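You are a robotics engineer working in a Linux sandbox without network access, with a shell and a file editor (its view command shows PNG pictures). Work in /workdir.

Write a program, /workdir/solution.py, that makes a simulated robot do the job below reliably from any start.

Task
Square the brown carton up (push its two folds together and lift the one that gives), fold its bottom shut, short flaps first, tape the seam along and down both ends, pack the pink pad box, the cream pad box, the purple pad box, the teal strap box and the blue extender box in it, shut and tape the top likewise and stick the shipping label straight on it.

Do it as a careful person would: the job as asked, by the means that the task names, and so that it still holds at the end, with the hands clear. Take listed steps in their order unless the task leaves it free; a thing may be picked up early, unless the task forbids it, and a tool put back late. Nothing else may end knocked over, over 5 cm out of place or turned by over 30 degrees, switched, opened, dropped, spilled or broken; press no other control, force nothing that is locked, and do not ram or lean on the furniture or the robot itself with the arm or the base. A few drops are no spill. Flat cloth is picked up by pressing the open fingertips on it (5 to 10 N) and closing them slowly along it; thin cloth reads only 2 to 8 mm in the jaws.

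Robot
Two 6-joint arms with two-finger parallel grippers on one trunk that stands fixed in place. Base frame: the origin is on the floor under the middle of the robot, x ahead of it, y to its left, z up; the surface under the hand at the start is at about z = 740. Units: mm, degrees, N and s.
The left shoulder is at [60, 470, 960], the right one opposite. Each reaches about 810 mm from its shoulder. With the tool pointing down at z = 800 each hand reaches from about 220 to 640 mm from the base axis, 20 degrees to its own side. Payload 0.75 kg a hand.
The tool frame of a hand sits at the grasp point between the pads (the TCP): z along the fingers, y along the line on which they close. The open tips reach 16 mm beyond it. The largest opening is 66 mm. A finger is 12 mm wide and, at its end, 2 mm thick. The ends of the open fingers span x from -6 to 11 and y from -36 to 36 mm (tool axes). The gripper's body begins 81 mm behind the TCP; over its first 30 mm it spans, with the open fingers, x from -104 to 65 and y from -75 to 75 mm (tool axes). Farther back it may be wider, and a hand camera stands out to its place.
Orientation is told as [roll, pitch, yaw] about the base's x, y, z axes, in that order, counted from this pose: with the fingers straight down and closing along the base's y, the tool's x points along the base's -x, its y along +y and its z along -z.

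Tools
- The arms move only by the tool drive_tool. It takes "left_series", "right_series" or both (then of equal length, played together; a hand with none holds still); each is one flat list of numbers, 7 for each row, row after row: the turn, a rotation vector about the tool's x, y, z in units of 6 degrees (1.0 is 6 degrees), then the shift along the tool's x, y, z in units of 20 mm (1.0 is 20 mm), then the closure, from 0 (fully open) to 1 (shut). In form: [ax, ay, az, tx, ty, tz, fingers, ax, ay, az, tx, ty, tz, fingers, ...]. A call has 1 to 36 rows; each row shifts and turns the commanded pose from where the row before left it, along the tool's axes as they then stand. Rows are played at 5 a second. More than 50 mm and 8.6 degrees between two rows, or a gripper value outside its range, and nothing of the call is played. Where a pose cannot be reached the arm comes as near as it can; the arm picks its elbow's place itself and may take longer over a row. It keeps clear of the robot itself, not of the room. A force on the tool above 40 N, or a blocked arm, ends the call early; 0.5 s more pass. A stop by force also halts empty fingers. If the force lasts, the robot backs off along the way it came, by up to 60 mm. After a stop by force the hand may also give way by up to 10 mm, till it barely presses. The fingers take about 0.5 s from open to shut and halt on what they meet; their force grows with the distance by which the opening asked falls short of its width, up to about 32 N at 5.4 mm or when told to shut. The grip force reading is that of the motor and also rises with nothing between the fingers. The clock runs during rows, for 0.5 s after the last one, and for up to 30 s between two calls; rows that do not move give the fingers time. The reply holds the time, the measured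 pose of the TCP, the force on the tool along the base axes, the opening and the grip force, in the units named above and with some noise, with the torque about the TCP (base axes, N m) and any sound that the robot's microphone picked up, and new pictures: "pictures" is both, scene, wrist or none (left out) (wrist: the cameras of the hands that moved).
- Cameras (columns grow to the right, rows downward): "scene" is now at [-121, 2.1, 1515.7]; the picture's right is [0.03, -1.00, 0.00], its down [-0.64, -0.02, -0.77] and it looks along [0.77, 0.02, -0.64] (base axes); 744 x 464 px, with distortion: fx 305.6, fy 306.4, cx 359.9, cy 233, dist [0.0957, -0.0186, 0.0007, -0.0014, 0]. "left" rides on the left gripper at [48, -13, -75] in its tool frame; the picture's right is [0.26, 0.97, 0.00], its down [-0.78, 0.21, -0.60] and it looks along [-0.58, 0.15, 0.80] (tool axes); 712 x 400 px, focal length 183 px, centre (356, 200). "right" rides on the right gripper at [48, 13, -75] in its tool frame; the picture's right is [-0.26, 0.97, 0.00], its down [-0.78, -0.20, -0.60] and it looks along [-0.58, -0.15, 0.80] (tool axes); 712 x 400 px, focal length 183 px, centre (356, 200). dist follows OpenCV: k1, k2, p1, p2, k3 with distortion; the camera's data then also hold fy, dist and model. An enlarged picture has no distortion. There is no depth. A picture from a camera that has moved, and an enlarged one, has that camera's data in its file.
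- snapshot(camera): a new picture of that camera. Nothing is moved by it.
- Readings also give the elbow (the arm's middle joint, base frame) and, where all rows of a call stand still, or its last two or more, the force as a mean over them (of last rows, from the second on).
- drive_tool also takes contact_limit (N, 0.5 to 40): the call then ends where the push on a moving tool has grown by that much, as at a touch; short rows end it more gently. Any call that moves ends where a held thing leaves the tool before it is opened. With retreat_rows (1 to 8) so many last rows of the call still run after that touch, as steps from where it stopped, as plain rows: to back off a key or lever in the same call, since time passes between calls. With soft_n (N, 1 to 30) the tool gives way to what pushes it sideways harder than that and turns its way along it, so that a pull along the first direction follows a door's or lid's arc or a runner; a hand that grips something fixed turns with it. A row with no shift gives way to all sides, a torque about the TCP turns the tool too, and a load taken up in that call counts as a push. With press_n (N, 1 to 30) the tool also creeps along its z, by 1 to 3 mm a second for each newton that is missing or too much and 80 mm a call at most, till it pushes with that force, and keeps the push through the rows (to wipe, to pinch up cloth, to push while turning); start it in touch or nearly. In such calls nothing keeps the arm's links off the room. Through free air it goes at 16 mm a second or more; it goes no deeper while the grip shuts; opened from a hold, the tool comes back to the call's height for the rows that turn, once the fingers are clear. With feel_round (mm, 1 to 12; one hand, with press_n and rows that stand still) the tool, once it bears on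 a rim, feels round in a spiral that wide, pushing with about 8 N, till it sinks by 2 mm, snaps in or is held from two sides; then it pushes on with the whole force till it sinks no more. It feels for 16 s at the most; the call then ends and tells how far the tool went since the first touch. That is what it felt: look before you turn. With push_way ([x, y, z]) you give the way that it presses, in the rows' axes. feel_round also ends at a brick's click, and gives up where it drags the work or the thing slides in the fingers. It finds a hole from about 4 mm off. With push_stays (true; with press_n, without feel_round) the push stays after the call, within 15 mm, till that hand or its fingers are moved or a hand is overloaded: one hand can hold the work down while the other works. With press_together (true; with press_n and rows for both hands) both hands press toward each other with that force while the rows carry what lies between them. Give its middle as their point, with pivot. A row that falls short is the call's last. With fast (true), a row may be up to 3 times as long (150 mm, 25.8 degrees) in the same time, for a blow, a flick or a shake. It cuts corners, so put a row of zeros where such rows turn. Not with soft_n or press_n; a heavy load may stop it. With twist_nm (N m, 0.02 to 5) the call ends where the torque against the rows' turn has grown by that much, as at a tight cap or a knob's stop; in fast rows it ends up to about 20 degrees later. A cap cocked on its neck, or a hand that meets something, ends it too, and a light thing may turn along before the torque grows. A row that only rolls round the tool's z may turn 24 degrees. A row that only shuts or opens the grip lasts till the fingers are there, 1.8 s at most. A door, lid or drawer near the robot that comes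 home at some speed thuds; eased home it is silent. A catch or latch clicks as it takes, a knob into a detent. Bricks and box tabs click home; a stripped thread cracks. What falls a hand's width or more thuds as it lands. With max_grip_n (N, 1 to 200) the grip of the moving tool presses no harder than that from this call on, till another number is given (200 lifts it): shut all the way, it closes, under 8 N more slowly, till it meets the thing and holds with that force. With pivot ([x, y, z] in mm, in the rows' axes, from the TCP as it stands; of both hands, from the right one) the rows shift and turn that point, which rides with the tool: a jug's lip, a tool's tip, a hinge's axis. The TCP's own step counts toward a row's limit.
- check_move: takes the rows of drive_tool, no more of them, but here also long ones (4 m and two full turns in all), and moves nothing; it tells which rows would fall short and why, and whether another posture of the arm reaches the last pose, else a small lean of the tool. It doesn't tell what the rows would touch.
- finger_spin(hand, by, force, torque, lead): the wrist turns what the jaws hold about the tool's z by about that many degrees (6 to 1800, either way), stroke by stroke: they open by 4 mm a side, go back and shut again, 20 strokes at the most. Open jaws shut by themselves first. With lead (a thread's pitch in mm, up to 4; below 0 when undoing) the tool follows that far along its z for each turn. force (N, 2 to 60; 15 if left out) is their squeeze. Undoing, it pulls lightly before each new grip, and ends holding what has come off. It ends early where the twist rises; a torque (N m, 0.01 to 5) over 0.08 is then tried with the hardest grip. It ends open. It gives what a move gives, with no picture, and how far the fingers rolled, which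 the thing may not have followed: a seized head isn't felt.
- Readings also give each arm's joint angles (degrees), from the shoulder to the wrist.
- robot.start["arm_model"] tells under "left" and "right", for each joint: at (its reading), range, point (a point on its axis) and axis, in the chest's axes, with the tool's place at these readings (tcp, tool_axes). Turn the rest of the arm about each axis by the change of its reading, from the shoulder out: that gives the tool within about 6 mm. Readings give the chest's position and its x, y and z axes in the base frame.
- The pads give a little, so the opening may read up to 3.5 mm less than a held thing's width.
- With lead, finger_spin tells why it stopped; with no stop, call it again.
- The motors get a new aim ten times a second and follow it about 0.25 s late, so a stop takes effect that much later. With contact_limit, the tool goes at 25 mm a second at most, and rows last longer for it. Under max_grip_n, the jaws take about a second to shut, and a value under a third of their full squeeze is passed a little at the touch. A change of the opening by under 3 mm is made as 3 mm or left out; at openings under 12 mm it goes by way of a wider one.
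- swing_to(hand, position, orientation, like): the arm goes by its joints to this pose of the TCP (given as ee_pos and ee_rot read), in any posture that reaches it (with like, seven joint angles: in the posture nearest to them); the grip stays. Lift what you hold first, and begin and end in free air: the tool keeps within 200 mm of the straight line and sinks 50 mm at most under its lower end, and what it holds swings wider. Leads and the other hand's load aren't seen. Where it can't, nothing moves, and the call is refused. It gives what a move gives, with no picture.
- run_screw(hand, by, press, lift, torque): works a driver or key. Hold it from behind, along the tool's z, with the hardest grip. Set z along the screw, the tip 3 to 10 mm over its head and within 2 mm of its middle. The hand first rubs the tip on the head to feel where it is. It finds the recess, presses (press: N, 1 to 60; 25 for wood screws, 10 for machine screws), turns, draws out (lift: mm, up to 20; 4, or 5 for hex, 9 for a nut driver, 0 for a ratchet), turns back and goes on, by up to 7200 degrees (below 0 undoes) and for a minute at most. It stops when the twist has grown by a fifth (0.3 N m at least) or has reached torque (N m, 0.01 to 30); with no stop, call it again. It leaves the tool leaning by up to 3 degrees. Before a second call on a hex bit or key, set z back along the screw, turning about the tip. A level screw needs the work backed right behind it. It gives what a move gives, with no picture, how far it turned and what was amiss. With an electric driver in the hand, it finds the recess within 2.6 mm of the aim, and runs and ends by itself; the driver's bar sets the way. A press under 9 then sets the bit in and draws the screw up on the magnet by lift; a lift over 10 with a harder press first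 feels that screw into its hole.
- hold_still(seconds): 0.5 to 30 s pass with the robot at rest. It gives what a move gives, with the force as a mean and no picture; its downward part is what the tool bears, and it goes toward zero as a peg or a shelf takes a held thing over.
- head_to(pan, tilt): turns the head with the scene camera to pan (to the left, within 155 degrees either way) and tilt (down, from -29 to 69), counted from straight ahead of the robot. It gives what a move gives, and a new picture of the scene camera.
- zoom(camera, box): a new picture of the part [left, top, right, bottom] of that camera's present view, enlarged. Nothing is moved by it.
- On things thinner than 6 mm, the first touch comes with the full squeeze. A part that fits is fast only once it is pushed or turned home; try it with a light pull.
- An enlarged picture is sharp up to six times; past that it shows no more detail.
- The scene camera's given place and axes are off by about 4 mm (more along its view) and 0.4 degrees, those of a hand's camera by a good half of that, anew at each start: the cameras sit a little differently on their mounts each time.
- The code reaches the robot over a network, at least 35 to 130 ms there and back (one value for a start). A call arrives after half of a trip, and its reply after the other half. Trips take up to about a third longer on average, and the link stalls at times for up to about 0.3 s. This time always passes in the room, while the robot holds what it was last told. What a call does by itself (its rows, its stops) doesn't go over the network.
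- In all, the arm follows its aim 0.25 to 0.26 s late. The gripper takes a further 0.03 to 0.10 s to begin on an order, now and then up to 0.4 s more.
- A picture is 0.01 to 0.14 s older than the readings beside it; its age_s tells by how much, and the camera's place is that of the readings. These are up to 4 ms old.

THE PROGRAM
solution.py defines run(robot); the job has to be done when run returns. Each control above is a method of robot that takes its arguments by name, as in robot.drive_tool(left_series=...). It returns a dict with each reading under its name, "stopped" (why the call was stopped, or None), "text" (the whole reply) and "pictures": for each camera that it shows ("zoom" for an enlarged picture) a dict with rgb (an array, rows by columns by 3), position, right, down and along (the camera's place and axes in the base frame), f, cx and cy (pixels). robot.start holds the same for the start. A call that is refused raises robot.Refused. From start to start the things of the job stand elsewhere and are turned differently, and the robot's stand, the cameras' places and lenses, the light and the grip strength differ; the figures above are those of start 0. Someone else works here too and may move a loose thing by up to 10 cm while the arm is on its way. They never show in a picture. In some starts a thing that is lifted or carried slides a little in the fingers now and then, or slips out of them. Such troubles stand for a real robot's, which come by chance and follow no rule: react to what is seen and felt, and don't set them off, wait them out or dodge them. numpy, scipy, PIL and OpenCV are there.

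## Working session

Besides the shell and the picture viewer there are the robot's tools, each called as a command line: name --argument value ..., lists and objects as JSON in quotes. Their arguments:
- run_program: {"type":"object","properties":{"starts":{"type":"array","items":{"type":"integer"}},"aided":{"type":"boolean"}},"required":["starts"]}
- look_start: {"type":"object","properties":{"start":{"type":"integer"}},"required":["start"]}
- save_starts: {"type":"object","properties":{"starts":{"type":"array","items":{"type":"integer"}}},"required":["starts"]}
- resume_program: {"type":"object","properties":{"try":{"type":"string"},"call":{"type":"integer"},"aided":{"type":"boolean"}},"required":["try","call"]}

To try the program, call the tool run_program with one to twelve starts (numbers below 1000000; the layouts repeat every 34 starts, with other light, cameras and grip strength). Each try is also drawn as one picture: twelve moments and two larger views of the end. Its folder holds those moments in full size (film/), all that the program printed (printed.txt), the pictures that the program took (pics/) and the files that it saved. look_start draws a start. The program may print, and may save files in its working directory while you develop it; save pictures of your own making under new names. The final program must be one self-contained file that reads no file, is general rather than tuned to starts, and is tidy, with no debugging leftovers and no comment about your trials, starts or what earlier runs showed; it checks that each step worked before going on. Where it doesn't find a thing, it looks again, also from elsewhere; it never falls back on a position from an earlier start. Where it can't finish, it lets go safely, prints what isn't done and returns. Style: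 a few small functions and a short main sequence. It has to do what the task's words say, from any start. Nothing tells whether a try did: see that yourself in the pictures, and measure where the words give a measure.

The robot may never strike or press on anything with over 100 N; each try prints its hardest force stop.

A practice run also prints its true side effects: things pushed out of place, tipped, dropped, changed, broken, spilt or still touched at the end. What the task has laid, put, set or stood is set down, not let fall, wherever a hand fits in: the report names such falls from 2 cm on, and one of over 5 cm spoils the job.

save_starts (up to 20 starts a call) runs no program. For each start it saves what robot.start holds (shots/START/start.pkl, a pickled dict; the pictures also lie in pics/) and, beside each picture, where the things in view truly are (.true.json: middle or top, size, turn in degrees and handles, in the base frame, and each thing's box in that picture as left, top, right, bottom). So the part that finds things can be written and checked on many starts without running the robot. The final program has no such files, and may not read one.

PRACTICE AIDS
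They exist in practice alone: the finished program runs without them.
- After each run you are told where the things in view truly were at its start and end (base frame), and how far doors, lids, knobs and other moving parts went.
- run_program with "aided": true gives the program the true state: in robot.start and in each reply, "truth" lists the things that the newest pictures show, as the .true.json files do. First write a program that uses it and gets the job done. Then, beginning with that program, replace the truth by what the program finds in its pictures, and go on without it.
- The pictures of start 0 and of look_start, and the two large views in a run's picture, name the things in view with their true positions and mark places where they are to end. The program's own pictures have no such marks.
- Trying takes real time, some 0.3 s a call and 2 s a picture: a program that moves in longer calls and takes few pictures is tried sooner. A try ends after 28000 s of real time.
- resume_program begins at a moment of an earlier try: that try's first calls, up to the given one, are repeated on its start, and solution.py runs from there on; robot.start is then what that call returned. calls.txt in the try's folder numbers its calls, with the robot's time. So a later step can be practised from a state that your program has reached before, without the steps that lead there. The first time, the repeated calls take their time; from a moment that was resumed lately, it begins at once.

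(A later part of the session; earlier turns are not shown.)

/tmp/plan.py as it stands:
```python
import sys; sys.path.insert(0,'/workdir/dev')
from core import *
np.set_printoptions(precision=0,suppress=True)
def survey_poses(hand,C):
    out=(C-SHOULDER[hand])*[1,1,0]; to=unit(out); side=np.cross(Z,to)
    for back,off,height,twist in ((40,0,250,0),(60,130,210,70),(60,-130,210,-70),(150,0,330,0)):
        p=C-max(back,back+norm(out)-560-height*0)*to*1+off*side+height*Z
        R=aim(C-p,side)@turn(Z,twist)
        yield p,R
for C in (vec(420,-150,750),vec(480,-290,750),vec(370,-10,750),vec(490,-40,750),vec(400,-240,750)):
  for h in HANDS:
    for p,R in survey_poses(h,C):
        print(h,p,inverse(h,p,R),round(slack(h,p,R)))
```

```bash
cd /workdir && ls && wc -l dev/*.py && cat dev/core.py
```

```text
dev
dev_old
pics
runs
shots
solution.py
start0
view
   11 dev/build.py
   33 dev/clear.py
  376 dev/core.py
   70 dev/dbg.py
   12 dev/mont.py
   24 dev/off.py
  186 dev/plan.py
  261 dev/steps.py
  310 dev/vision.py
    9 dev/x1.py
   22 dev/x2.py
 1314 total
"""Erect a carton, tape its bottom, pack it, tape its top and label it.

Lengths are in mm, angles in degrees. A pose is (position, rotation matrix) in the base frame.
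"""
import cv2
import numpy as np
from scipy.spatial.transform import Rotation

HANDS = ("left", "right")
X, Y, Z = np.eye(3)
TABLE, FREE_AIR = 740.0, 1090.0
DOWN = np.diag([-1.0, 1.0, -1.0])
SHOULDER = {"left": np.array([60.0, 470.0, 960.0]), "right": np.array([60.0, -470.0, 960.0])}
MIRROR = {"left": np.array([-1, 1, 1, -1, 1, -1]), "right": np.ones(6)}
JOINT_RANGE = np.array([[-175, -104, 2, -175, -105, -175], [175, 70, 178, 175, 126, 175]])
OPEN, SHUT = 0.0, 1.0


class Failed(Exception):
    """A step of the job could not be done."""


# ---------------------------------------------------------------- geometry

def vec(*values):
    return np.array(values, float)


def norm(v):
    return float(np.linalg.norm(v))


def unit(v):
    return np.asarray(v, float) / norm(v)


def sin(deg):
    return np.sin(np.radians(deg))


def cos(deg):
    return np.cos(np.radians(deg))


def wrap(deg, period=360):
    return (deg + period / 2) % period - period / 2


def heading(v):
    return float(np.degrees(np.arctan2(v[1], v[0])))


def spin(rotvec):
    return cv2.Rodrigues(np.radians(np.asarray(rotvec, float)))[0]


def turn(axis, deg):
    return spin(unit(axis) * deg)


def rotvec(R):
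    return Rotation.from_matrix(R).as_rotvec(degrees=True)


def aim(z, y):
    """Tool axes with the fingers along z, closing as nearly as possible along y."""
    z = unit(z)
    y = unit(y - np.dot(y, z) * z)
    return np.column_stack([np.cross(y, z), y, z])


def between(a, b, share):
    return a[0] + (b[0] - a[0]) * share, a[1] @ spin(rotvec(a[1].T @ b[1]) * share)


def forward(hand, q):
    R = turn(Z, q[0]) @ turn(Y, q[1])
    elbow = SHOULDER[hand] + R @ vec(60, 0, 300)
    R = R @ turn(Y, q[2])
    wrist = elbow + 300 * R[:, 2]
    R = R @ turn(Z, q[3]) @ turn(Y, q[4]) @ turn(Z, q[5])
    return wrist + 200 * R[:, 2], R


def inverse(hand, p, R, flipped=False):
    """Joint angles for a pose; out of reach, those of the stretched arm."""
    w = p - 200 * R[:, 2] - SHOULDER[hand]
    upper, fore = np.hypot(60, 300), 300.0
    d = min(norm(w), upper + fore - 0.01)
    lean = np.degrees(np.arctan2(np.hypot(w[0], w[1]), w[2]))
    shoulder = lean - np.degrees(np.arccos((upper**2 + d**2 - fore**2) / (2 * upper * d)) + np.arctan2(60, 300))
    forearm = lean + np.degrees(np.arccos((fore**2 + d**2 - upper**2) / (2 * fore * d)))
    M = (turn(Z, heading(w)) @ turn(Y, forearm)).T @ R
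    roll, pitch, twist = heading(M[:, 2]), np.degrees(np.arccos(np.clip(M[2, 2], -1, 1))), heading([-M[2, 0], M[2, 1]])
    if flipped:
        roll, pitch, twist = wrap(roll + 180), -pitch, wrap(twist + 180)
    return vec(heading(w), shoulder, forearm - shoulder, roll, pitch, twist)


def slack(hand, p, R, flipped=False):
    """Degrees left to the nearest joint limit, to the stretched elbow or to the straight wrist."""
    q = inverse(hand, p, R, flipped)
    return min((q - JOINT_RANGE[0]).min(), (JOINT_RANGE[1] - q).min(), q[2] - 20, abs(q[4]) - 5)


def ease(hand, way, flipped):
    """The least slack along straight lines through some poses."""
    poses = [between(a, b, k / 6) for a, b in zip(way, way[1:]) for k in range(6)] + [way[-1][:2]]
    jump = np.abs(np.diff([inverse(hand, *pose, flipped) for pose in poses], axis=0)).max(initial=0)
    return min(slack(hand, *pose, flipped) for pose in poses) - max(0, jump - 60)


def comfort(hand, poses):
    """The least slack over some poses, in the posture that suits them best."""
    return max(min(slack(hand, *pose[:2], flipped) for pose in poses) for flipped in (False, True))


def rising(hand, pose, flipped):
    """Poses from this one up into the free air: straight up if the arm can do that, else with the wrist held still."""
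    path = [(pose[0] + up * Z, pose[1]) for up in np.arange(0, max(1, FREE_AIR + 35 - pose[0][2]), 35)]
    if ease(hand, [path[0], path[-1]], flipped) > 8:
        return path
    q, path = inverse(hand, *pose[:2], flipped), path[:1]
    while path[-1][0][2] < FREE_AIR and len(path) < 16:
        p = path[-1][0]
        slopes = np.column_stack([forward(hand, q + d)[0] - p for d in np.eye(6)[:3]])
        out = (p - SHOULDER[hand]) * vec(1, 1, 0)
        drift = np.clip(35 - norm(out) / 10, -16, 16) * np.interp(p[2], [900, 1100], [0.25, 1])
        step = np.linalg.solve(slopes, 32 * Z + drift * unit(out))
        q[:3] += step / max(1, np.abs(step).max() / 7)
        path.append(forward(hand, q))
    return path


# ---------------------------------------------------------------- the robot

class Arm:
    """One arm: its calibration, its last reading and the pose that it is told to hold."""

    def __init__(self, hand):
        self.hand = hand
        self.errors = np.zeros(15)  # joint zeros, place of the base, turn and shift of the camera
        self.closure, self.sense = OPEN, np.zeros(6)

    def update(self, reply):
        get = lambda name: np.array(reply[f"{self.hand}_{name}"], float)
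        self.read = get("ee_pos"), Rotation.from_euler("xyz", get("ee_rot"), degrees=True).as_matrix() @ DOWN
        self.joints = np.delete(get("joint angles"), 2) * MIRROR[self.hand]
        self.force, self.width = get("force"), float(get("gripper_width"))
        self.flipped = self.joints[4] < 0

    def corrected(self, read, joints, errors):
        (p0, R0), (p1, R1) = forward(self.hand, joints), forward(self.hand, joints + errors[:6])
        return read[0] + p1 - p0 + errors[6:9], R1 @ R0.T @ read[1]

    @property
    def pose(self):
        return self.corrected(self.read, self.joints, self.errors)

    def rest(self):
        """Takes the measured pose as the commanded one, as the robot does after a stop."""
        self.told, self.goal, self.aimed, self.trim = self.read, self.pose, self.joints, np.zeros(6)

    def order(self, p, R, flipped):
        """What to ask for, against zero errors, sag and friction, so that the tool truly gets to (p, R)."""
        q = inverse(self.hand, p + self.trim[:3] - self.errors[6:9], spin(self.trim[3:]) @ R, flipped) - self.errors[:6]
        self.sense = np.clip(self.sense + (q - self.aimed) / 0.15, -1, 1)
        self.goal, self.aimed = (p, R), q
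        height = lambda q: (lambda p, R: p[2] - 100 * R[2, 2])(*forward(self.hand, q))
        lever = np.array([height(q) - height(q + d) for d in np.eye(6)]) / np.radians(1000)
        sag = vec(0, 3, 0, 3.3, 3.3, 0) * lever + vec(0, -0.2, 0.5, 0, 0, 0)
        friction = vec(0.2, 0.35 + 1.25 * abs(lever[1]), 0.45, 0.18, 0.2, 0.2)
        return forward(self.hand, q - sag + friction * self.sense)


class Rig:
    """Moves the arms to true poses in the base frame and takes calibrated pictures."""

    def __init__(self, robot):
        self.robot = robot
        self.arms = {hand: Arm(hand) for hand in HANDS}
        self.left, self.right = self.arms.values()
        self.scene_errors = np.zeros(6)
        self.scene, self.white, self.places, self.edge = None, {}, {}, None
        for arm in self.arms.values():
            arm.update(robot.start)
            arm.rest()

    def call(self, name, **args):
        try:
            reply = getattr(self.robot, name)(**args)
        except self.robot.Refused as refusal:
            raise Failed(str(refusal)) from None
        if "left_ee_pos" in reply:
            for arm in self.arms.values():
                arm.update(reply)
        return reply

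    def drive(self, arms, name, **args):
        """Makes a call that moves these arms, and fails if they did not get through it."""
        try:
            reply = self.call(name, **args)
            if reply["stopped"] or "out of reach" in reply["text"]:
                raise Failed(f"a move was cut short: {reply['stopped'] or 'out of reach'}")
        except Failed:
            for arm in arms:
                arm.rest()
            raise
        return reply["text"]

    def swing(self, arm, p, R, flips=(False,)):
        """Takes the arm by its joints to a pose, in the nearest of these postures, arching over the lower of the two ends."""
        start = arm.joints
        end = min((inverse(arm.hand, p, R, flipped) for flipped in flips), key=lambda q: norm(q - start))
        legs = int(np.abs(end - start).max() // 65) + 1
        floor = min(arm.pose[0][2], p[2])
        arm.trim = np.zeros(6)
        for leg in range(1, legs + 1):
            q = start + (end - start) * leg / legs
            while leg < legs and forward(arm.hand, q)[0][2] < floor and q[1] > JOINT_RANGE[0, 1] + 10:
                q[1] -= 3
            arm.told = arm.order(*forward(arm.hand, q), q[4] < 0)
            like = np.insert(q * MIRROR[arm.hand], 2, 0)
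            angles = Rotation.from_matrix(arm.told[1] @ DOWN).as_euler("xyz", degrees=True)
            self.drive([arm], "swing_to", hand=arm.hand, position=arm.told[0].tolist(), orientation=angles.tolist(), like=like.tolist())

    def play(self, paths, **options):
        """Plays one pose a row for each arm in paths. Returns what the robot told."""
        count, text = max(map(len, paths.values())), ""
        for first in range(0, count, 36):
            series = {}
            for arm, path in paths.items():
                rows = series[f"{arm.hand}_series"] = []
                for i in range(first, min(count, first + 36)):
                    p, R, *closure = path[min(i, len(path) - 1)]
                    arm.closure = closure[0] if closure else arm.closure
                    p, R = arm.order(p, R, arm.flipped)
                    shift, twist = arm.told[1].T @ (p - arm.told[0]), rotvec(arm.told[1].T @ R)
                    shift, twist = shift / max(1, norm(shift) / 49.5), twist / max(1, norm(twist) / 8.5)
                    arm.told = arm.told[0] + arm.told[1] @ shift, arm.told[1] @ spin(twist)
                    rows += [*(twist / 6).tolist(), *(shift / 20).tolist(), float(arm.closure)]
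            text += self.drive(paths, "drive_tool", **series, **options)
        return text

    def move(self, ways, step=40, **options):
        """Takes each arm along straight lines through its list of poses, all in time with each other."""
        paths = {arm: [arm.goal] for arm in ways}
        for leg in range(max(map(len, ways.values()))):
            ends = {arm: way[min(leg, len(way) - 1)] for arm, way in ways.items()}
            starts = {arm: path[-1] for arm, path in paths.items()}
            rows = max(max(norm(ends[a][0] - starts[a][0]) / step, norm(rotvec(starts[a][1].T @ ends[a][1])) / 7.5) for a in ways)
            rows = max(1, int(np.ceil(rows)))
            for arm, end in ends.items():
                paths[arm] += [(*between(starts[arm], end, (i + 1) / rows), *end[2:]) for i in range(rows)]
        return self.play({arm: path[1:] for arm, path in paths.items()}, **options)

    def go(self, arm, *way, **options):
        return self.move({arm: way}, **options)

    def shift(self, arm, by, **options):
        return self.go(arm, (arm.goal[0] + by, arm.goal[1]), **options)

    def leave(self, *arms):
        """Lifts the arms into the free air."""
        paths = {arm: rising(arm.hand, arm.goal, arm.flipped)[1:] for arm in arms if arm.goal[0][2] < FREE_AIR}
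        if paths:
            self.play(paths)

    def enter(self, ways):
        """Brings each arm from above to the first of its poses, in the posture that suits them all."""
        self.leave(*ways)
        paths = {}
        for arm, way in ways.items():
            flipped = ease(arm.hand, way, True) > ease(arm.hand, way, False)
            paths[arm] = [(*pose, *way[0][2:]) for pose in rising(arm.hand, way[0], flipped)[::-1]]
            self.swing(arm, *paths[arm][0][:2], [flipped])
        return self.play(paths)

    def settle(self, *arms, within=1.5, tries=3):
        """Trims the command till the soft joints have truly brought each tool to its goal."""
        for _ in range(tries):
            off = {arm: np.r_[arm.goal[0] - arm.pose[0], rotvec(arm.goal[1] @ arm.pose[1].T)] for arm in arms}
            off = {arm: miss for arm, miss in off.items() if norm(miss) > within}
            if not off:
                break
            for arm, miss in off.items():
                arm.trim = np.clip(arm.trim + 0.8 * miss, -15, 15)
            self.play({arm: [arm.goal] * 2 for arm in off})

    def grip(self, arm, closure, **options):
        self.play({arm: [(*arm.goal, closure)] * 3}, **options)
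        return arm.width

    def look_ahead(self):
        self.scene = View(self, "scene", self.call("head_to", pan=0, tilt=45)["pictures"]["scene"])

    def snap(self, camera):
        return View(self, camera, self.call("snapshot", camera=camera)["pictures"][camera])

    def zoom(self, points, view=None, margin=0.12):
        """An enlarged picture of the part of a camera's view that holds these points."""
        view = view or self.scene
        pixels, size = view.project(points), np.array(view.rgb.shape[1::-1])
        middle, span = (pixels.max(0) + pixels.min(0)) / 2, np.ptp(pixels, axis=0)
        half = size / 2 * np.clip((span / size).max() * (1 + 2 * margin), 1 / 6, 0.9)
        middle = np.clip(middle, half, size - half)
        box = [int(round(c)) for c in (*(middle - half), *(middle + half))]
        return View(self, view.camera, self.call("zoom", camera=view.camera, box=box)["pictures"]["zoom"])


# ---------------------------------------------------------------- pictures

class View:
    """A picture, with its colours balanced and its camera put where it truly is."""

    def __init__(self, rig, camera, picture):
        self.camera, self.rgb = camera, picture["rgb"]
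        self.focal = vec(picture["f"], picture.get("fy", picture["f"]))
        self.centre = vec(picture["cx"], picture["cy"]) - 0.5
        self.dist = np.array(picture.get("dist", np.zeros(5)), float)
        axes = np.column_stack([picture["right"], picture["down"], picture["along"]])
        self.given = np.array(picture["position"], float), Rotation.from_matrix(axes).as_matrix()
        self.arm = rig.arms.get(camera)
        if self.arm:
            self.read, self.joints = self.arm.read, self.arm.joints
        self.place(self.arm.errors if self.arm else rig.scene_errors)
        if camera not in rig.white:
            rig.white[camera] = white_of(self.rgb)
        self.colour = cv2.GaussianBlur(self.rgb.astype(np.float32), (0, 0), 0.8) / rig.white[camera]

    def place(self, errors):
        p, R = self.given
        if self.arm:
            self.tool = self.arm.corrected(self.read, self.joints, errors)
            carry = self.tool[1] @ self.read[1].T
            p, R = self.tool[0] + carry @ (p - self.read[0]), carry @ R
        self.eye, self.axes = p + R @ errors[-3:], R @ spin(errors[-6:-3])

    def project(self, points):
        local = (np.reshape(points, (-1, 3)) - self.eye) @ self.axes
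        xy = local[:, :2] / np.maximum(local[:, 2:], 1.0)
        r2 = np.minimum((xy**2).sum(1, keepdims=True), 3.0)
        return self.centre + self.focal * xy * (1 + self.dist[0] * r2 + self.dist[1] * r2**2)

    def onto(self, pixels, z):
        """The points at height z that these pixels show."""
        xy = seen = (np.reshape(pixels, (-1, 2)) - self.centre) / self.focal
        for _ in range(6):
            r2 = (xy**2).sum(1, keepdims=True)
            xy = seen / (1 + self.dist[0] * r2 + self.dist[1] * r2**2)
        rays = np.c_[xy, np.ones(len(xy))] @ self.axes.T
        return self.eye + rays * (z - self.eye[2]) / np.minimum(rays[:, 2:], -1e-3)

    def sample(self, image, pixels):
        """Values of an image at these pixels; not a number outside it."""
        maps = np.reshape(pixels, (-1, np.shape(pixels)[-2], 2)).astype(np.float32)
        values = cv2.remap(image, maps[..., 0], maps[..., 1], cv2.INTER_LINEAR, borderValue=(np.nan,) * 3)
        return values.reshape(np.shape(pixels)[:-1] + image.shape[2:])


def white_of(rgb):
    """The camera's colour cast, from the grey room that fills most of a wide picture."""
    pixels = cv2.blur(rgb.astype(np.float32), (5, 5)).reshape(-1, 3) + 1
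    pixels = pixels[(pixels.mean(1) > np.percentile(pixels.mean(1), 50)) & (pixels.max(1) < 250)]
    tint = np.log(pixels / pixels[:, 1:2])
    grey = np.median(tint, axis=0)
    for reach in (0.2, 0.1, 0.05):
        near = np.abs(tint - grey).max(1) < reach
        grey = np.median(tint[near], axis=0) if near.any() else grey
    return (np.exp(grey) * np.median(pixels[near, 1] if near.any() else pixels[:, 1])).astype(np.float32)


def tints(colour):
    """Brightness, red against blue, and green against both."""
    r, g, b = np.moveaxis(np.log(np.maximum(colour, 0) + 0.02), -1, 0)
    return colour.max(-1), r - b, g - (r + b) / 2
```

```bash
cd /workdir && cat dev/plan.py && cat dev/steps.py
```

```text
# ---------------------------------------------------------------- poses of the hands

HAND = np.vstack([block((-6, 8), (-36, 36), (16,)), block((-15, 15), (-44, 44), (-20,)), block((-30, 30), (-58, 58), (-55,)),
                  block((-35, 35), (-75, -38, 0, 38, 75), (-81, -105)), block((65,), (-27, 0, 27), (-63, -92)),
                  block((-104,), (-23, 23), (-100, -138)), block((-35, 35), (-35, 35), (-150, -200))])  # its corners, fingers open
SLIDE = 95.0  # how far the carton is taken away from the goods while its walls rise
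ROLLER = vec(104, -60, 0)  # the tape gun's roller, from the middle of the roll
GUN_GRIP = vec(-80, -27, -2), aim(vec(sin(25), 0, -cos(25)), Y)  # the hand, from there


def tip(p, R, *closure):
    """The pose that puts the fingertips at p."""
    return (p - 16 * R[:, 2], R, *closure)


def opening(mm):
    return 1 - mm / 66


def raised(pose, by):
    return (pose[0] + by * Z, *pose[1:])


def behind_fold(flat, angle, slide=0.0, up=0.0):
    """The left fingertips behind the carton's left fold, leaning away from the wall that rises there and toward their shoulder."""
    (middle, R), tilt = frame(flat), np.interp(angle, [50, 90], [22, 50])
    axes = turn(Z, np.clip(-70 - flat[2], 0, 25)) @ aim(vec(sin(tilt), 0, -cos(tilt)), Y)
    return tip(middle + R @ vec(slide - 216, -10, up), R @ axes, SHUT)


def at_fold(flat, angle, press, slide=0.0):
    """The right fingertips pressed on the carton's right fold, which has risen by angle."""
    (middle, R), share = frame(flat), np.interp(angle, [50, 90], [0, 1])
    tilt = 8 - 33 * share
    p = vec(33 + slide, -10, -1) + (170 - press) * vec(cos(angle), 0, sin(angle)) - 8 * share * vec(sin(tilt - 18), 0, cos(tilt - 18))
    return tip(middle + R @ p, R @ aim(vec(-sin(tilt), 0, -cos(tilt)), -Y), SHUT)


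def clasp(hand, middle, R, swing, gap):
    """Open fingertips on this hand's end wall. R's x runs to the right end; swing leans the hand from straight down toward R's y."""
    inward = R[:, 0] * (1 if hand == "left" else -1)
    along = R @ vec(0, sin(swing), -cos(swing))
    z, x = sin(83) * inward + cos(83) * along, sin(83) * along - cos(83) * inward
    return tip(middle - (LONG + 2 + gap) * inward, aim(z, np.cross(z, x)), opening(44))


def own_end(hand, R):
    """The carton's axes as this hand sees them, with x running inward from its end."""
    return R if hand == "left" else R @ turn(Z, 180)


def short_flap(hand, rim, R, angle):
    """Shut fingertips that have pushed this hand's short flap in by that angle."""
    R, lean = own_end(hand, R), np.interp(angle, [0, 90, 130], [45, 40, 30])
    touch = vec(3.5 - LONG, 0, -4) + turn(Y, angle) @ vec(-6, 0, 55)
    return tip(rim + R @ touch, R @ aim(vec(sin(lean), 0, -cos(lean)), Y), SHUT)


def long_flap(hand, rim, R, angle, inset, height, *closure):
    """Fingertips on both faces of a long flap (the left hand's is the near one) that is turned in by angle."""
    R, flap = own_end(hand, R), turn(X, -angle)
    p = vec(inset - LONG, 3.5 - WIDE, 0) + flap @ vec(0, -1.75, height)
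    return tip(rim + R @ p, R @ flap @ aim(vec(1, 0, -1), Y), *closure)


def far_flap(rim, R, angle, press=0.0):
    """The right hand's shut fingertips on the middle of the far flap, which they have pushed in by angle."""
    touch = vec(0, WIDE - 3.5, -press) + turn(X, angle) @ vec(0, 8, 58)
    return tip(rim + R @ touch, R @ aim(vec(-sin(40), 0, -cos(40)), -Y), SHUT)


def near_flap(rim, R, angle, press=0.0, inset=55.0):
    """The left hand's open fingers, nearly level. One has pushed the near flap in by angle; at 90 they span the seam."""
    touch = vec(inset - LONG, 36.5 - WIDE, 8 - press) + turn(X, -angle) @ vec(0, -3.5, 52)
    return tip(rim + R @ touch, R @ turn(Z, 22) @ aim(vec(cos(24), 0, -sin(24)), Y), OPEN)


def beyond_seam(rim, R, press):
    """The left hand's fingertips on the far flap, clear of the tape gun's way."""
    return tip(rim + R @ vec(-78, 64, 8 - press), R @ turn(Z, -35) @ aim(vec(cos(24), 0, -sin(24)), Y), opening(24))


def on_gun(place, grip=GUN_GRIP):
    """The hand on the handle of the tape gun that lies at this place."""
    middle, R = frame(place, TABLE + GUN_LEVEL)
    return middle + R @ grip[0], R @ grip[1]


def gun_on(rim, R, along, height, lean, grip=GUN_GRIP):
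    """The hand's pose when the gun's roller is at this place over the seam and its handle leans to the left by lean."""
    axes = R @ turn(Y, -lean) @ np.column_stack([-Z, X, -Y])
    return rim + R @ vec(along, 0, height) + axes @ (grip[0] - ROLLER), axes @ grip[1]


# ---------------------------------------------------------------- choosing places

BULK = {"goods board": cuboid(*BOARD), "label": [block((-57, 80), (-70, 70), (0, 75))],
        "tape gun": [block((-54, 54), (-22, 22), (0, 58)), block((-38, 38), (-38, 38), (0, 58)), block((-22, 22), (-54, 54), (0, 58)),
                     block((-190, -40), (-38, -16), (0, 46)), block((40, 117), (-73, -25), (0, 58))],
        **{name: cuboid(*size, 8) for name, size in GOODS.items()}}


def room(points, bulks):
    """The least distance from some points to some blocks, each given with its place."""
    least = np.inf
    for solids, place in bulks:
        origin, R = frame(place)
        local = (points - origin) @ R
        for solid in solids:
            outside = np.maximum(solid.min(0) - local, local - solid.max(0))
            least = min(least, (np.linalg.norm(np.maximum(outside, 0), axis=1) + np.minimum(outside.max(1), 0)).min())
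    return least


def in_the_way(rig, *but):
    return [(BULK[name], place) for name, place in rig.places.items() if name in BULK and name not in but]


def corners_of(*poses, fingers=66):
    hand = HAND - (HAND[:, 2:] > -60) * np.sign(HAND) * vec(0, 33 - fingers / 2, 0)
    return np.vstack([hand @ pose[1].T + pose[0] for pose in poses])


def footprint(place, half_length, half_width):
    xs, ys = np.linspace(-half_length, half_length, 13), np.linspace(-half_width, half_width, 9)
    return placed([np.vstack([block(xs, ys[[0, -1]], (4,)), block(xs[[0, -1]], ys, (4,))])], *place)[0]


def best(candidates, margins, enough=np.inf):
    """The candidate whose least margin is the greatest, or the first one with enough of it."""
    found = -np.inf, None
    for candidate in candidates:
        least = np.inf
        for margin in margins(candidate):
            least = min(least, margin)
            if least <= found[0]:
                break
        else:
            found = least, candidate
            if least >= enough:
                break
    note(f"  best {found}")
    return found[1]


def squaring_place(rig, flat):
    """The nearest place from which both hands get at the flat carton's folds."""
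    def margins(place):
        lefts, right = [behind_fold(place, 0), behind_fold(place, 90, SLIDE, 10)], at_fold(place, 2, -13)
        yield comfort("left", lefts) * 0.7
        yield footprint(place, 140, DEEP)[:, 0].min() - rig.edge + 8
        yield room(corners_of(*lefts, fingers=0), in_the_way(rig)) + 3
        yield room(corners_of(right, fingers=0), in_the_way(rig))
        yield room(footprint(place, 206, 137), in_the_way(rig)) + 3

    shifts = sorted(block(range(-40, 41, 10), range(-100, 1, 20), (0,)), key=norm)
    return best([flat + turn(Z, flat[2]) @ shift for shift in shifts], margins, 8)


def closing_margins(rig, place, height):
    """How well both hands can fold and tape the flaps of a carton of this height, and fetch the gun past it."""
    rim, R = frame(place, TABLE + height)
    yield (footprint(place, LONG, WIDE)[:, 0].min() - rig.edge + 40) / 2
    yield room(footprint(place, LONG, WIDE), in_the_way(rig)) / 2
    yield comfort("right", [gun_on(rim, R, *at) for at in ((-LONG - 18, 12, 42), (LONG + 30, -42, 20))])
    yield comfort("left", [beyond_seam(rim, R, 0)])
    yield room(corners_of(on_gun(rig.places["tape gun"]), fingers=45), [(cuboid(2 * LONG, 2 * WIDE, height), place)]) / 2
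    for hand in HANDS:
        last = [near_flap(rim, R, 0), near_flap(rim, R, 90)] if hand == "left" else [far_flap(rim, R, 25)]
        yield comfort(hand, last + [short_flap(hand, rim, R, 105), long_flap(hand, rim, R, 0, 40, 100), long_flap(hand, rim, R, 50, 40, 0)])


def work_places():
    return block(range(340, 441, 20), range(-80, -341, -20), range(-60, -96, -5))


def bottom_up_place(rig):
    def margins(place):
        yield from closing_margins(rig, place, 2 * DEEP + FLAP)
        middle, R = frame(place, TABLE + DEEP + FLAP)
        for hand in HANDS:
            yield comfort(hand, [clasp(hand, middle + 55 * R[:, 1], R, 0, 0), clasp(hand, middle - 45 * R[:, 1], R, 90, 20)])

    return best(work_places(), margins)


# ---------------------------------------------------------------- handling the carton

def still_there(rig, name):
    """Looks once more just before a thing is touched."""
    place = rig.places[name]
    if apart(place, find(rig, name, free=())) > 10:
        raise Failed(f"the {name} has been moved")


def tips(arm):
    return arm.pose[0] + 16 * arm.pose[1][:, 2]


def slide_flat_carton(rig):
    """Slides the flat carton under the right fingertips to where both hands get at its folds."""
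    def on_top(place, up):
        middle, R = frame(place, TABLE + 13.5 + up)
        return tip(middle, R @ turn(Z, 90) @ DOWN, OPEN)

    flat = find(rig, "flat carton")
    goal = squaring_place(rig, flat)
    for _ in range(3):
        if apart(flat, goal) < 9:
            break
        rig.enter({rig.right: [on_top(flat, 50), on_top(goal, 0)]})
        still_there(rig, "flat carton")
        rig.go(rig.right, on_top(flat, -8), on_top(goal + 5 * unit(goal - flat) * vec(1, 1, 0), -8), step=10)
        rig.shift(rig.right, 50 * Z)
        park(rig, "right")
        flat = find(rig, "flat carton")
    return flat


def squeeze_folds(rig, flat):
    """Stands the fingertips on the table at both folds and pushes these together. Returns where the carton then lies, and the push."""
    still_there(rig, "flat carton")
    along = frame(flat)[1][:, 0]
    rig.move({rig.left: [behind_fold(flat, 2, 0, -4)], rig.right: [raised(at_fold(flat, 2, -16), 0.5)]}, step=5)
    for press in range(0, 41, 4):
        rig.go(rig.right, raised(at_fold(flat, 2, press), 0.5), step=4)
        if rig.right.force @ along > 20 and (tips(rig.right) - tips(rig.left)) @ along < 422:
            break
    shift = (tips(rig.right) - frame(flat)[0]) @ along - 202
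    rig.show(f"squeezed {press} {shift:.1f} " + state(rig))
    return flat + shift * along, press + shift


def raise_walls(rig, flat, angle, slide):
    """Lifts the right fold from this angle on, and leans the walls over till their creases keep them upright."""
    left, right, along = rig.left, rig.right, frame(flat)[1][:, 0]
    rig.enter({left: [behind_fold(flat, angle, 0, 50), behind_fold(flat, angle), behind_fold(flat, 90, slide)],
               right: [raised(at_fold(flat, angle, -16), 50), *(at_fold(flat, a, 0, slide * (a > 50)) for a in (angle, 90, 135))]})
    rig.move({left: [behind_fold(flat, angle, 0, 22)], right: [raised(at_fold(flat, angle, -16), 16)]}, step=20)
    rig.settle(left, right)
    if angle < 8:
        pushed, press = squeeze_folds(rig, flat)
        flat, slide = pushed, slide + (flat - pushed) @ along
    else:
        press = 15
        rig.move({left: [behind_fold(flat, angle, 0, 2)], right: [at_fold(flat, angle, -16)]}, step=5)
    pressed = lambda a, slide=0: at_fold(flat, a, np.interp(a, [8, 25, 40, 90, 98], [press, 4, 0, 0, 12]), slide)
    rig.go(right, *(pressed(a) for a in [*range(3, 10), *np.arange(10, 50, 2.5)] if a > angle), pressed(max(angle, 50)), step=9)
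    note(f"  lifted {state(rig)} {norm(tips(left) - tips(right))}")
    if angle < 8 and norm(tips(left) - tips(right)) > 400:
        rig.play({right: [pressed(a) for a in range(48, 0, -4)]})
        raise Failed("the carton has not opened")
    angles, shares = np.linspace(max(angle, 50), 90, 20), np.linspace(0, 1, 20)
    rig.play({left: [behind_fold(flat, a, slide * s, min(12, 120 * s)) for a, s in zip(angles, shares)],
              right: [pressed(a, slide * s) for a, s in zip([*angles, 92, 94, 96, 98], [*shares, 1, 1, 1, 1])]})
    note(f"  upright {state(rig)}")
    rig.shift(left, 120 * Z - 60 * along)
    rig.leave(left)
    rig.play({right: [pressed(a, slide) for a in range(98, 138, 3)]})
    note(f"  over {state(rig)}")
    rig.call("hold_still", seconds=8)
    rig.play({right: [at_fold(flat, a, np.interp(a, [80, 92, 98], [-9, 0, 12]), slide) for a in range(137, 79, -3)]})
    rig.shift(right, 50 * Z + 50 * along)


def square_up(rig):
    park(rig, *HANDS)
    place, angle = find_opened(rig, rig.places["flat carton"])
    if angle < 8:
        raise_walls(rig, slide_flat_carton(rig), 2, SLIDE)
    else:
        raise_walls(rig, place + turn(Z, place[2]) @ X * 85 * (1 - cos(angle)), min(angle, 88), SLIDE * (angle < 50) / 2)
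    park(rig, *HANDS)
    rig.places["lying carton"], angle = find_opened(rig, place)
    if abs(angle - 90) > 7:
        raise Failed("the carton does not stay square")


def tumble(rig, before, after, end, heights, touch, roll=90, swing=90):
    """Clasps the carton by its end walls, rolls it away from the robot and sets it down at the place end.

    heights are those of its walls' middle before and after; touch is where it is held, from that middle.
    """
    start = find(rig, before)

    def held(share, lift, gap=-12):
        angle = roll * share
        height = heights[0] * cos(angle) + heights[1] * sin(angle) + lift
        middle, R = frame(start + (end - start) * share, TABLE + height)
        return {arm: clasp(arm.hand, middle + R @ turn(X, -angle) @ touch, R, swing - angle, gap) for arm in rig.arms.values()}

    each = lambda *rows: {arm: [row[arm] for row in rows] for arm in rig.arms.values()}
    rig.enter(each(held(0, 0, 25), *(held(share, 25) for share in np.linspace(0, 1, 5)), held(1, 0, 25)))
    still_there(rig, before)
    rig.settle(rig.left, rig.right, within=3)
    rig.move(each(held(0, 0)), step=6)
    rig.play(each(held(0, 8), held(0, 16), *(held(share, 25) for share in np.linspace(0, 1, 19)), *(held(1, h) for h in (15, 10, 6, 3, 0, -2))))
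    note(f"  down {state(rig)}")
    rig.move(each(held(1, -2, 8), held(1, 10, 30)), step=5)
    park(rig, *HANDS)
    find(rig, after, end, 60)


def turn_bottom_up(rig):
    tumble(rig, "lying carton", "carton with its bottom open", bottom_up_place(rig), (WIDE, DEEP + FLAP), 55 * Z)


# ---------------------------------------------------------------- folding and taping

def pinch_long_flaps(rig, rim, R):
    """Folds in the short flaps, then takes the long ones low down, which keeps the short ones under, and starts them."""
    both = lambda *poses: {arm: [pose(arm.hand) for pose in poses] for arm in rig.arms.values()}
    short = lambda angle: lambda hand: short_flap(hand, rim, R, angle)
    long = lambda angle, up, *closure: lambda hand: long_flap(hand, rim, R, angle, 40, up, *closure)
    rig.play(both(*map(short, range(-20, 106, 8))))
    rig.call("hold_still", seconds=5)
    note("  short " + state(rig))
    rig.move(both(short(30), lambda hand: raised(short(30)(hand), 70), long(0, 110, OPEN), long(0, 50)), step=20)
    rig.move(both(long(0, 50, opening(16)), long(0, 0)), step=8)
    rig.settle(rig.left, rig.right, within=2.5)
    rig.play(both(*[long(0, 0, SHUT)] * 3, *(long(angle, 0) for angle in range(0, 51, 5))))
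    rig.call("hold_still", seconds=2)
    note("  rolled " + state(rig))


def leave_long_flap(rig, arm, rim, R):
    rig.go(arm, long_flap(arm.hand, rim, R, 30, 40, 0))
    rig.grip(arm, opening(24))
    rig.go(arm, long_flap(arm.hand, rim, R, 28, -35, 35), step=15)


def fold_flaps(rig, opened, shut, height):
    """Folds the short flaps in, then the long ones, and leaves the left hand holding these down."""
    left, right = rig.left, rig.right
    rim, R = frame(find(rig, opened), TABLE + height)
    ways = {arm: [*(short_flap(arm.hand, rim, R, a) for a in (-25, 105)),
                  *(long_flap(arm.hand, rim, R, a, 40, up) for a, up in ((0, 110), (0, 0), (50, 0)))] for arm in (left, right)}
    ways[right] += [far_flap(rim, R, 0), far_flap(rim, R, 90)]
    rig.enter(ways)
    still_there(rig, opened)
    pinch_long_flaps(rig, rim, R)
    leave_long_flap(rig, right, rim, R)
    rig.go(right, raised(right.goal, 90), raised(far_flap(rim, R, 5), 60), far_flap(rim, R, 5), step=20)
    note("  behind " + state(rig))
    rig.go(right, *(far_flap(rim, R, angle) for angle in range(12, 91, 6)), far_flap(rim, R, 90, 18), step=7)
    note("  far " + state(rig))
    leave_long_flap(rig, left, rim, R)
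    rim, R = frame(find(rig, shut, rig.places[opened], 50, 16, free=()), TABLE + height)
    rig.swing(left, *near_flap(rim, R, 10, 0, -35)[:2], (False, True))
    rig.grip(left, OPEN)
    rig.go(left, near_flap(rim, R, 10), step=15)
    note("  round " + state(rig))
    rig.go(left, *(near_flap(rim, R, angle) for angle in range(18, 91, 6)), near_flap(rim, R, 90, 38), step=7)
    rig.shift(right, 60 * Z)
    park(rig, "right")
    rig.show("held " + state(rig))
    find(rig, shut, None, 40, 8, free=())


def held_gun(arm, grip):
    """The pose of the gun in this hand."""
    p, R = arm.pose
    return p - R @ grip[1].T @ grip[0], R @ grip[1].T


def measure_grip(rig, grip):
    """How the gun truly sits in the right hand, from its red parts."""
    def slipped(v):
        return grip[0] + v[:3], spin(v[3:]) @ grip[1]

    shape = lambda v: moved(gun_parts(), *held_gun(rig.right, slipped(v)))
    target = Target(rig.zoom(np.vstack(shape(np.zeros(6))), margin=0.4), "red")
    values, (match,) = fit([target], shape, np.zeros(6), [5, 1.5, 3, 2, 8, 2], (45, 30, 15, 8, 4))
    note(f"  grip {values} {match:.2f}")
    if match < 0.5 or not 12 < rig.right.width < 30:
        raise Failed("the tape gun is not in the hand")
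    return slipped(values)


def take_gun(rig, later):
    """Picks up the tape gun by its handle, in a posture that suits these later poses."""
    right, place = rig.right, find(rig, "tape gun", free=("right",))
    pose = on_gun(place)
    rig.enter({right: [(*raised(pose, 70), opening(50)), pose, raised(pose, 300), *later]})
    still_there(rig, "tape gun")
    rig.go(right, raised(pose, 40), step=15)
    rig.settle(right)
    rig.go(right, pose, step=8)
    rig.settle(right)
    rig.grip(right, SHUT)
    rig.go(right, raised(pose, 40), step=5)
    rig.go(right, raised(pose, 260), step=15)
    note("  lifted", gunlog(rig))
    return measure_grip(rig, GUN_GRIP)


def run_tape(rig, rim, R, grip):
    """Rolls the tape up the right end, along the seam and down the left end, and cuts it there."""
    left, right = rig.left, rig.right
    log = lambda tag: note(f"  {tag}", gunlog(rig, rim, R, grip))
    gun = lambda *path, **options: rig.go(right, *(gun_on(rim, R, *at, grip) for at in path), **options)
    gun((LONG + 40, -42, 20), step=15)
    rig.settle(right)
    log("beside")
    gun((LONG - 8, -42, 20), step=5)
    log("wall")
    gun((LONG - 8, -8, 20), step=3)
    log("wall top")
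    gun((LONG + 8, 2, 20), (LONG + 8, 24, 15), (LONG - 25, 24, 10), (LONG - 25, -1, 10), step=6)
    log("on top")
    gun((30, -1, 5), step=5)
    log("middle")
    rig.shift(left, 85 * Z)
    rig.swing(left, *raised(beyond_seam(rim, R, 0), 50)[:2], (False, True))
    rig.go(left, beyond_seam(rim, R, -10), step=15)
    rig.go(left, beyond_seam(rim, R, 35), step=7)
    rig.show("beyond " + state(rig))
    rig.peek(rim, 300)
    gun((-LONG + 15, -1, 40), step=5)
    log("end")
    rig.peek(rim, 300)
    ck("end", rim=rim, R=R, grip=grip)
    gun((-LONG - 10, 10, 45), (-LONG - 20, 5, 45), (-LONG - 16, -6, 45), step=5)
    log("corner")
    for h in (-8, -16, -24, -32, -40, -48):
        gun((-LONG + 6, h, 45), step=4)
        log(f"left wall {h}")
    rig.peek(rim, 300)
    ck("wall", rim=rim, R=R, grip=grip)
    for lean in (40, 35, 30, 25, 20):
        gun((-LONG + 6, -48, lean), step=4)
        log(f"lean {lean}")
    gun((-LONG - 40, -40, 30), (-LONG - 40, 60, 30), step=10)
    log("off")
    rig.peek(rim, 300)


def tape_seam(rig, name, height):
    rim, R = frame(rig.places[name], TABLE + height)
    ready = lambda grip: gun_on(rim, R, LONG + 70, 50, 10, grip)
    grip = take_gun(rig, [ready(GUN_GRIP), gun_on(rim, R, LONG, -42, 20), gun_on(rim, R, -LONG - 15, -45, 45)])
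    rig.go(rig.right, ready(grip), step=20)
    grip = measure_grip(rig, grip)
    ck("gun", rim=rim, R=R, grip=grip)
    run_tape(rig, rim, R, grip)
```

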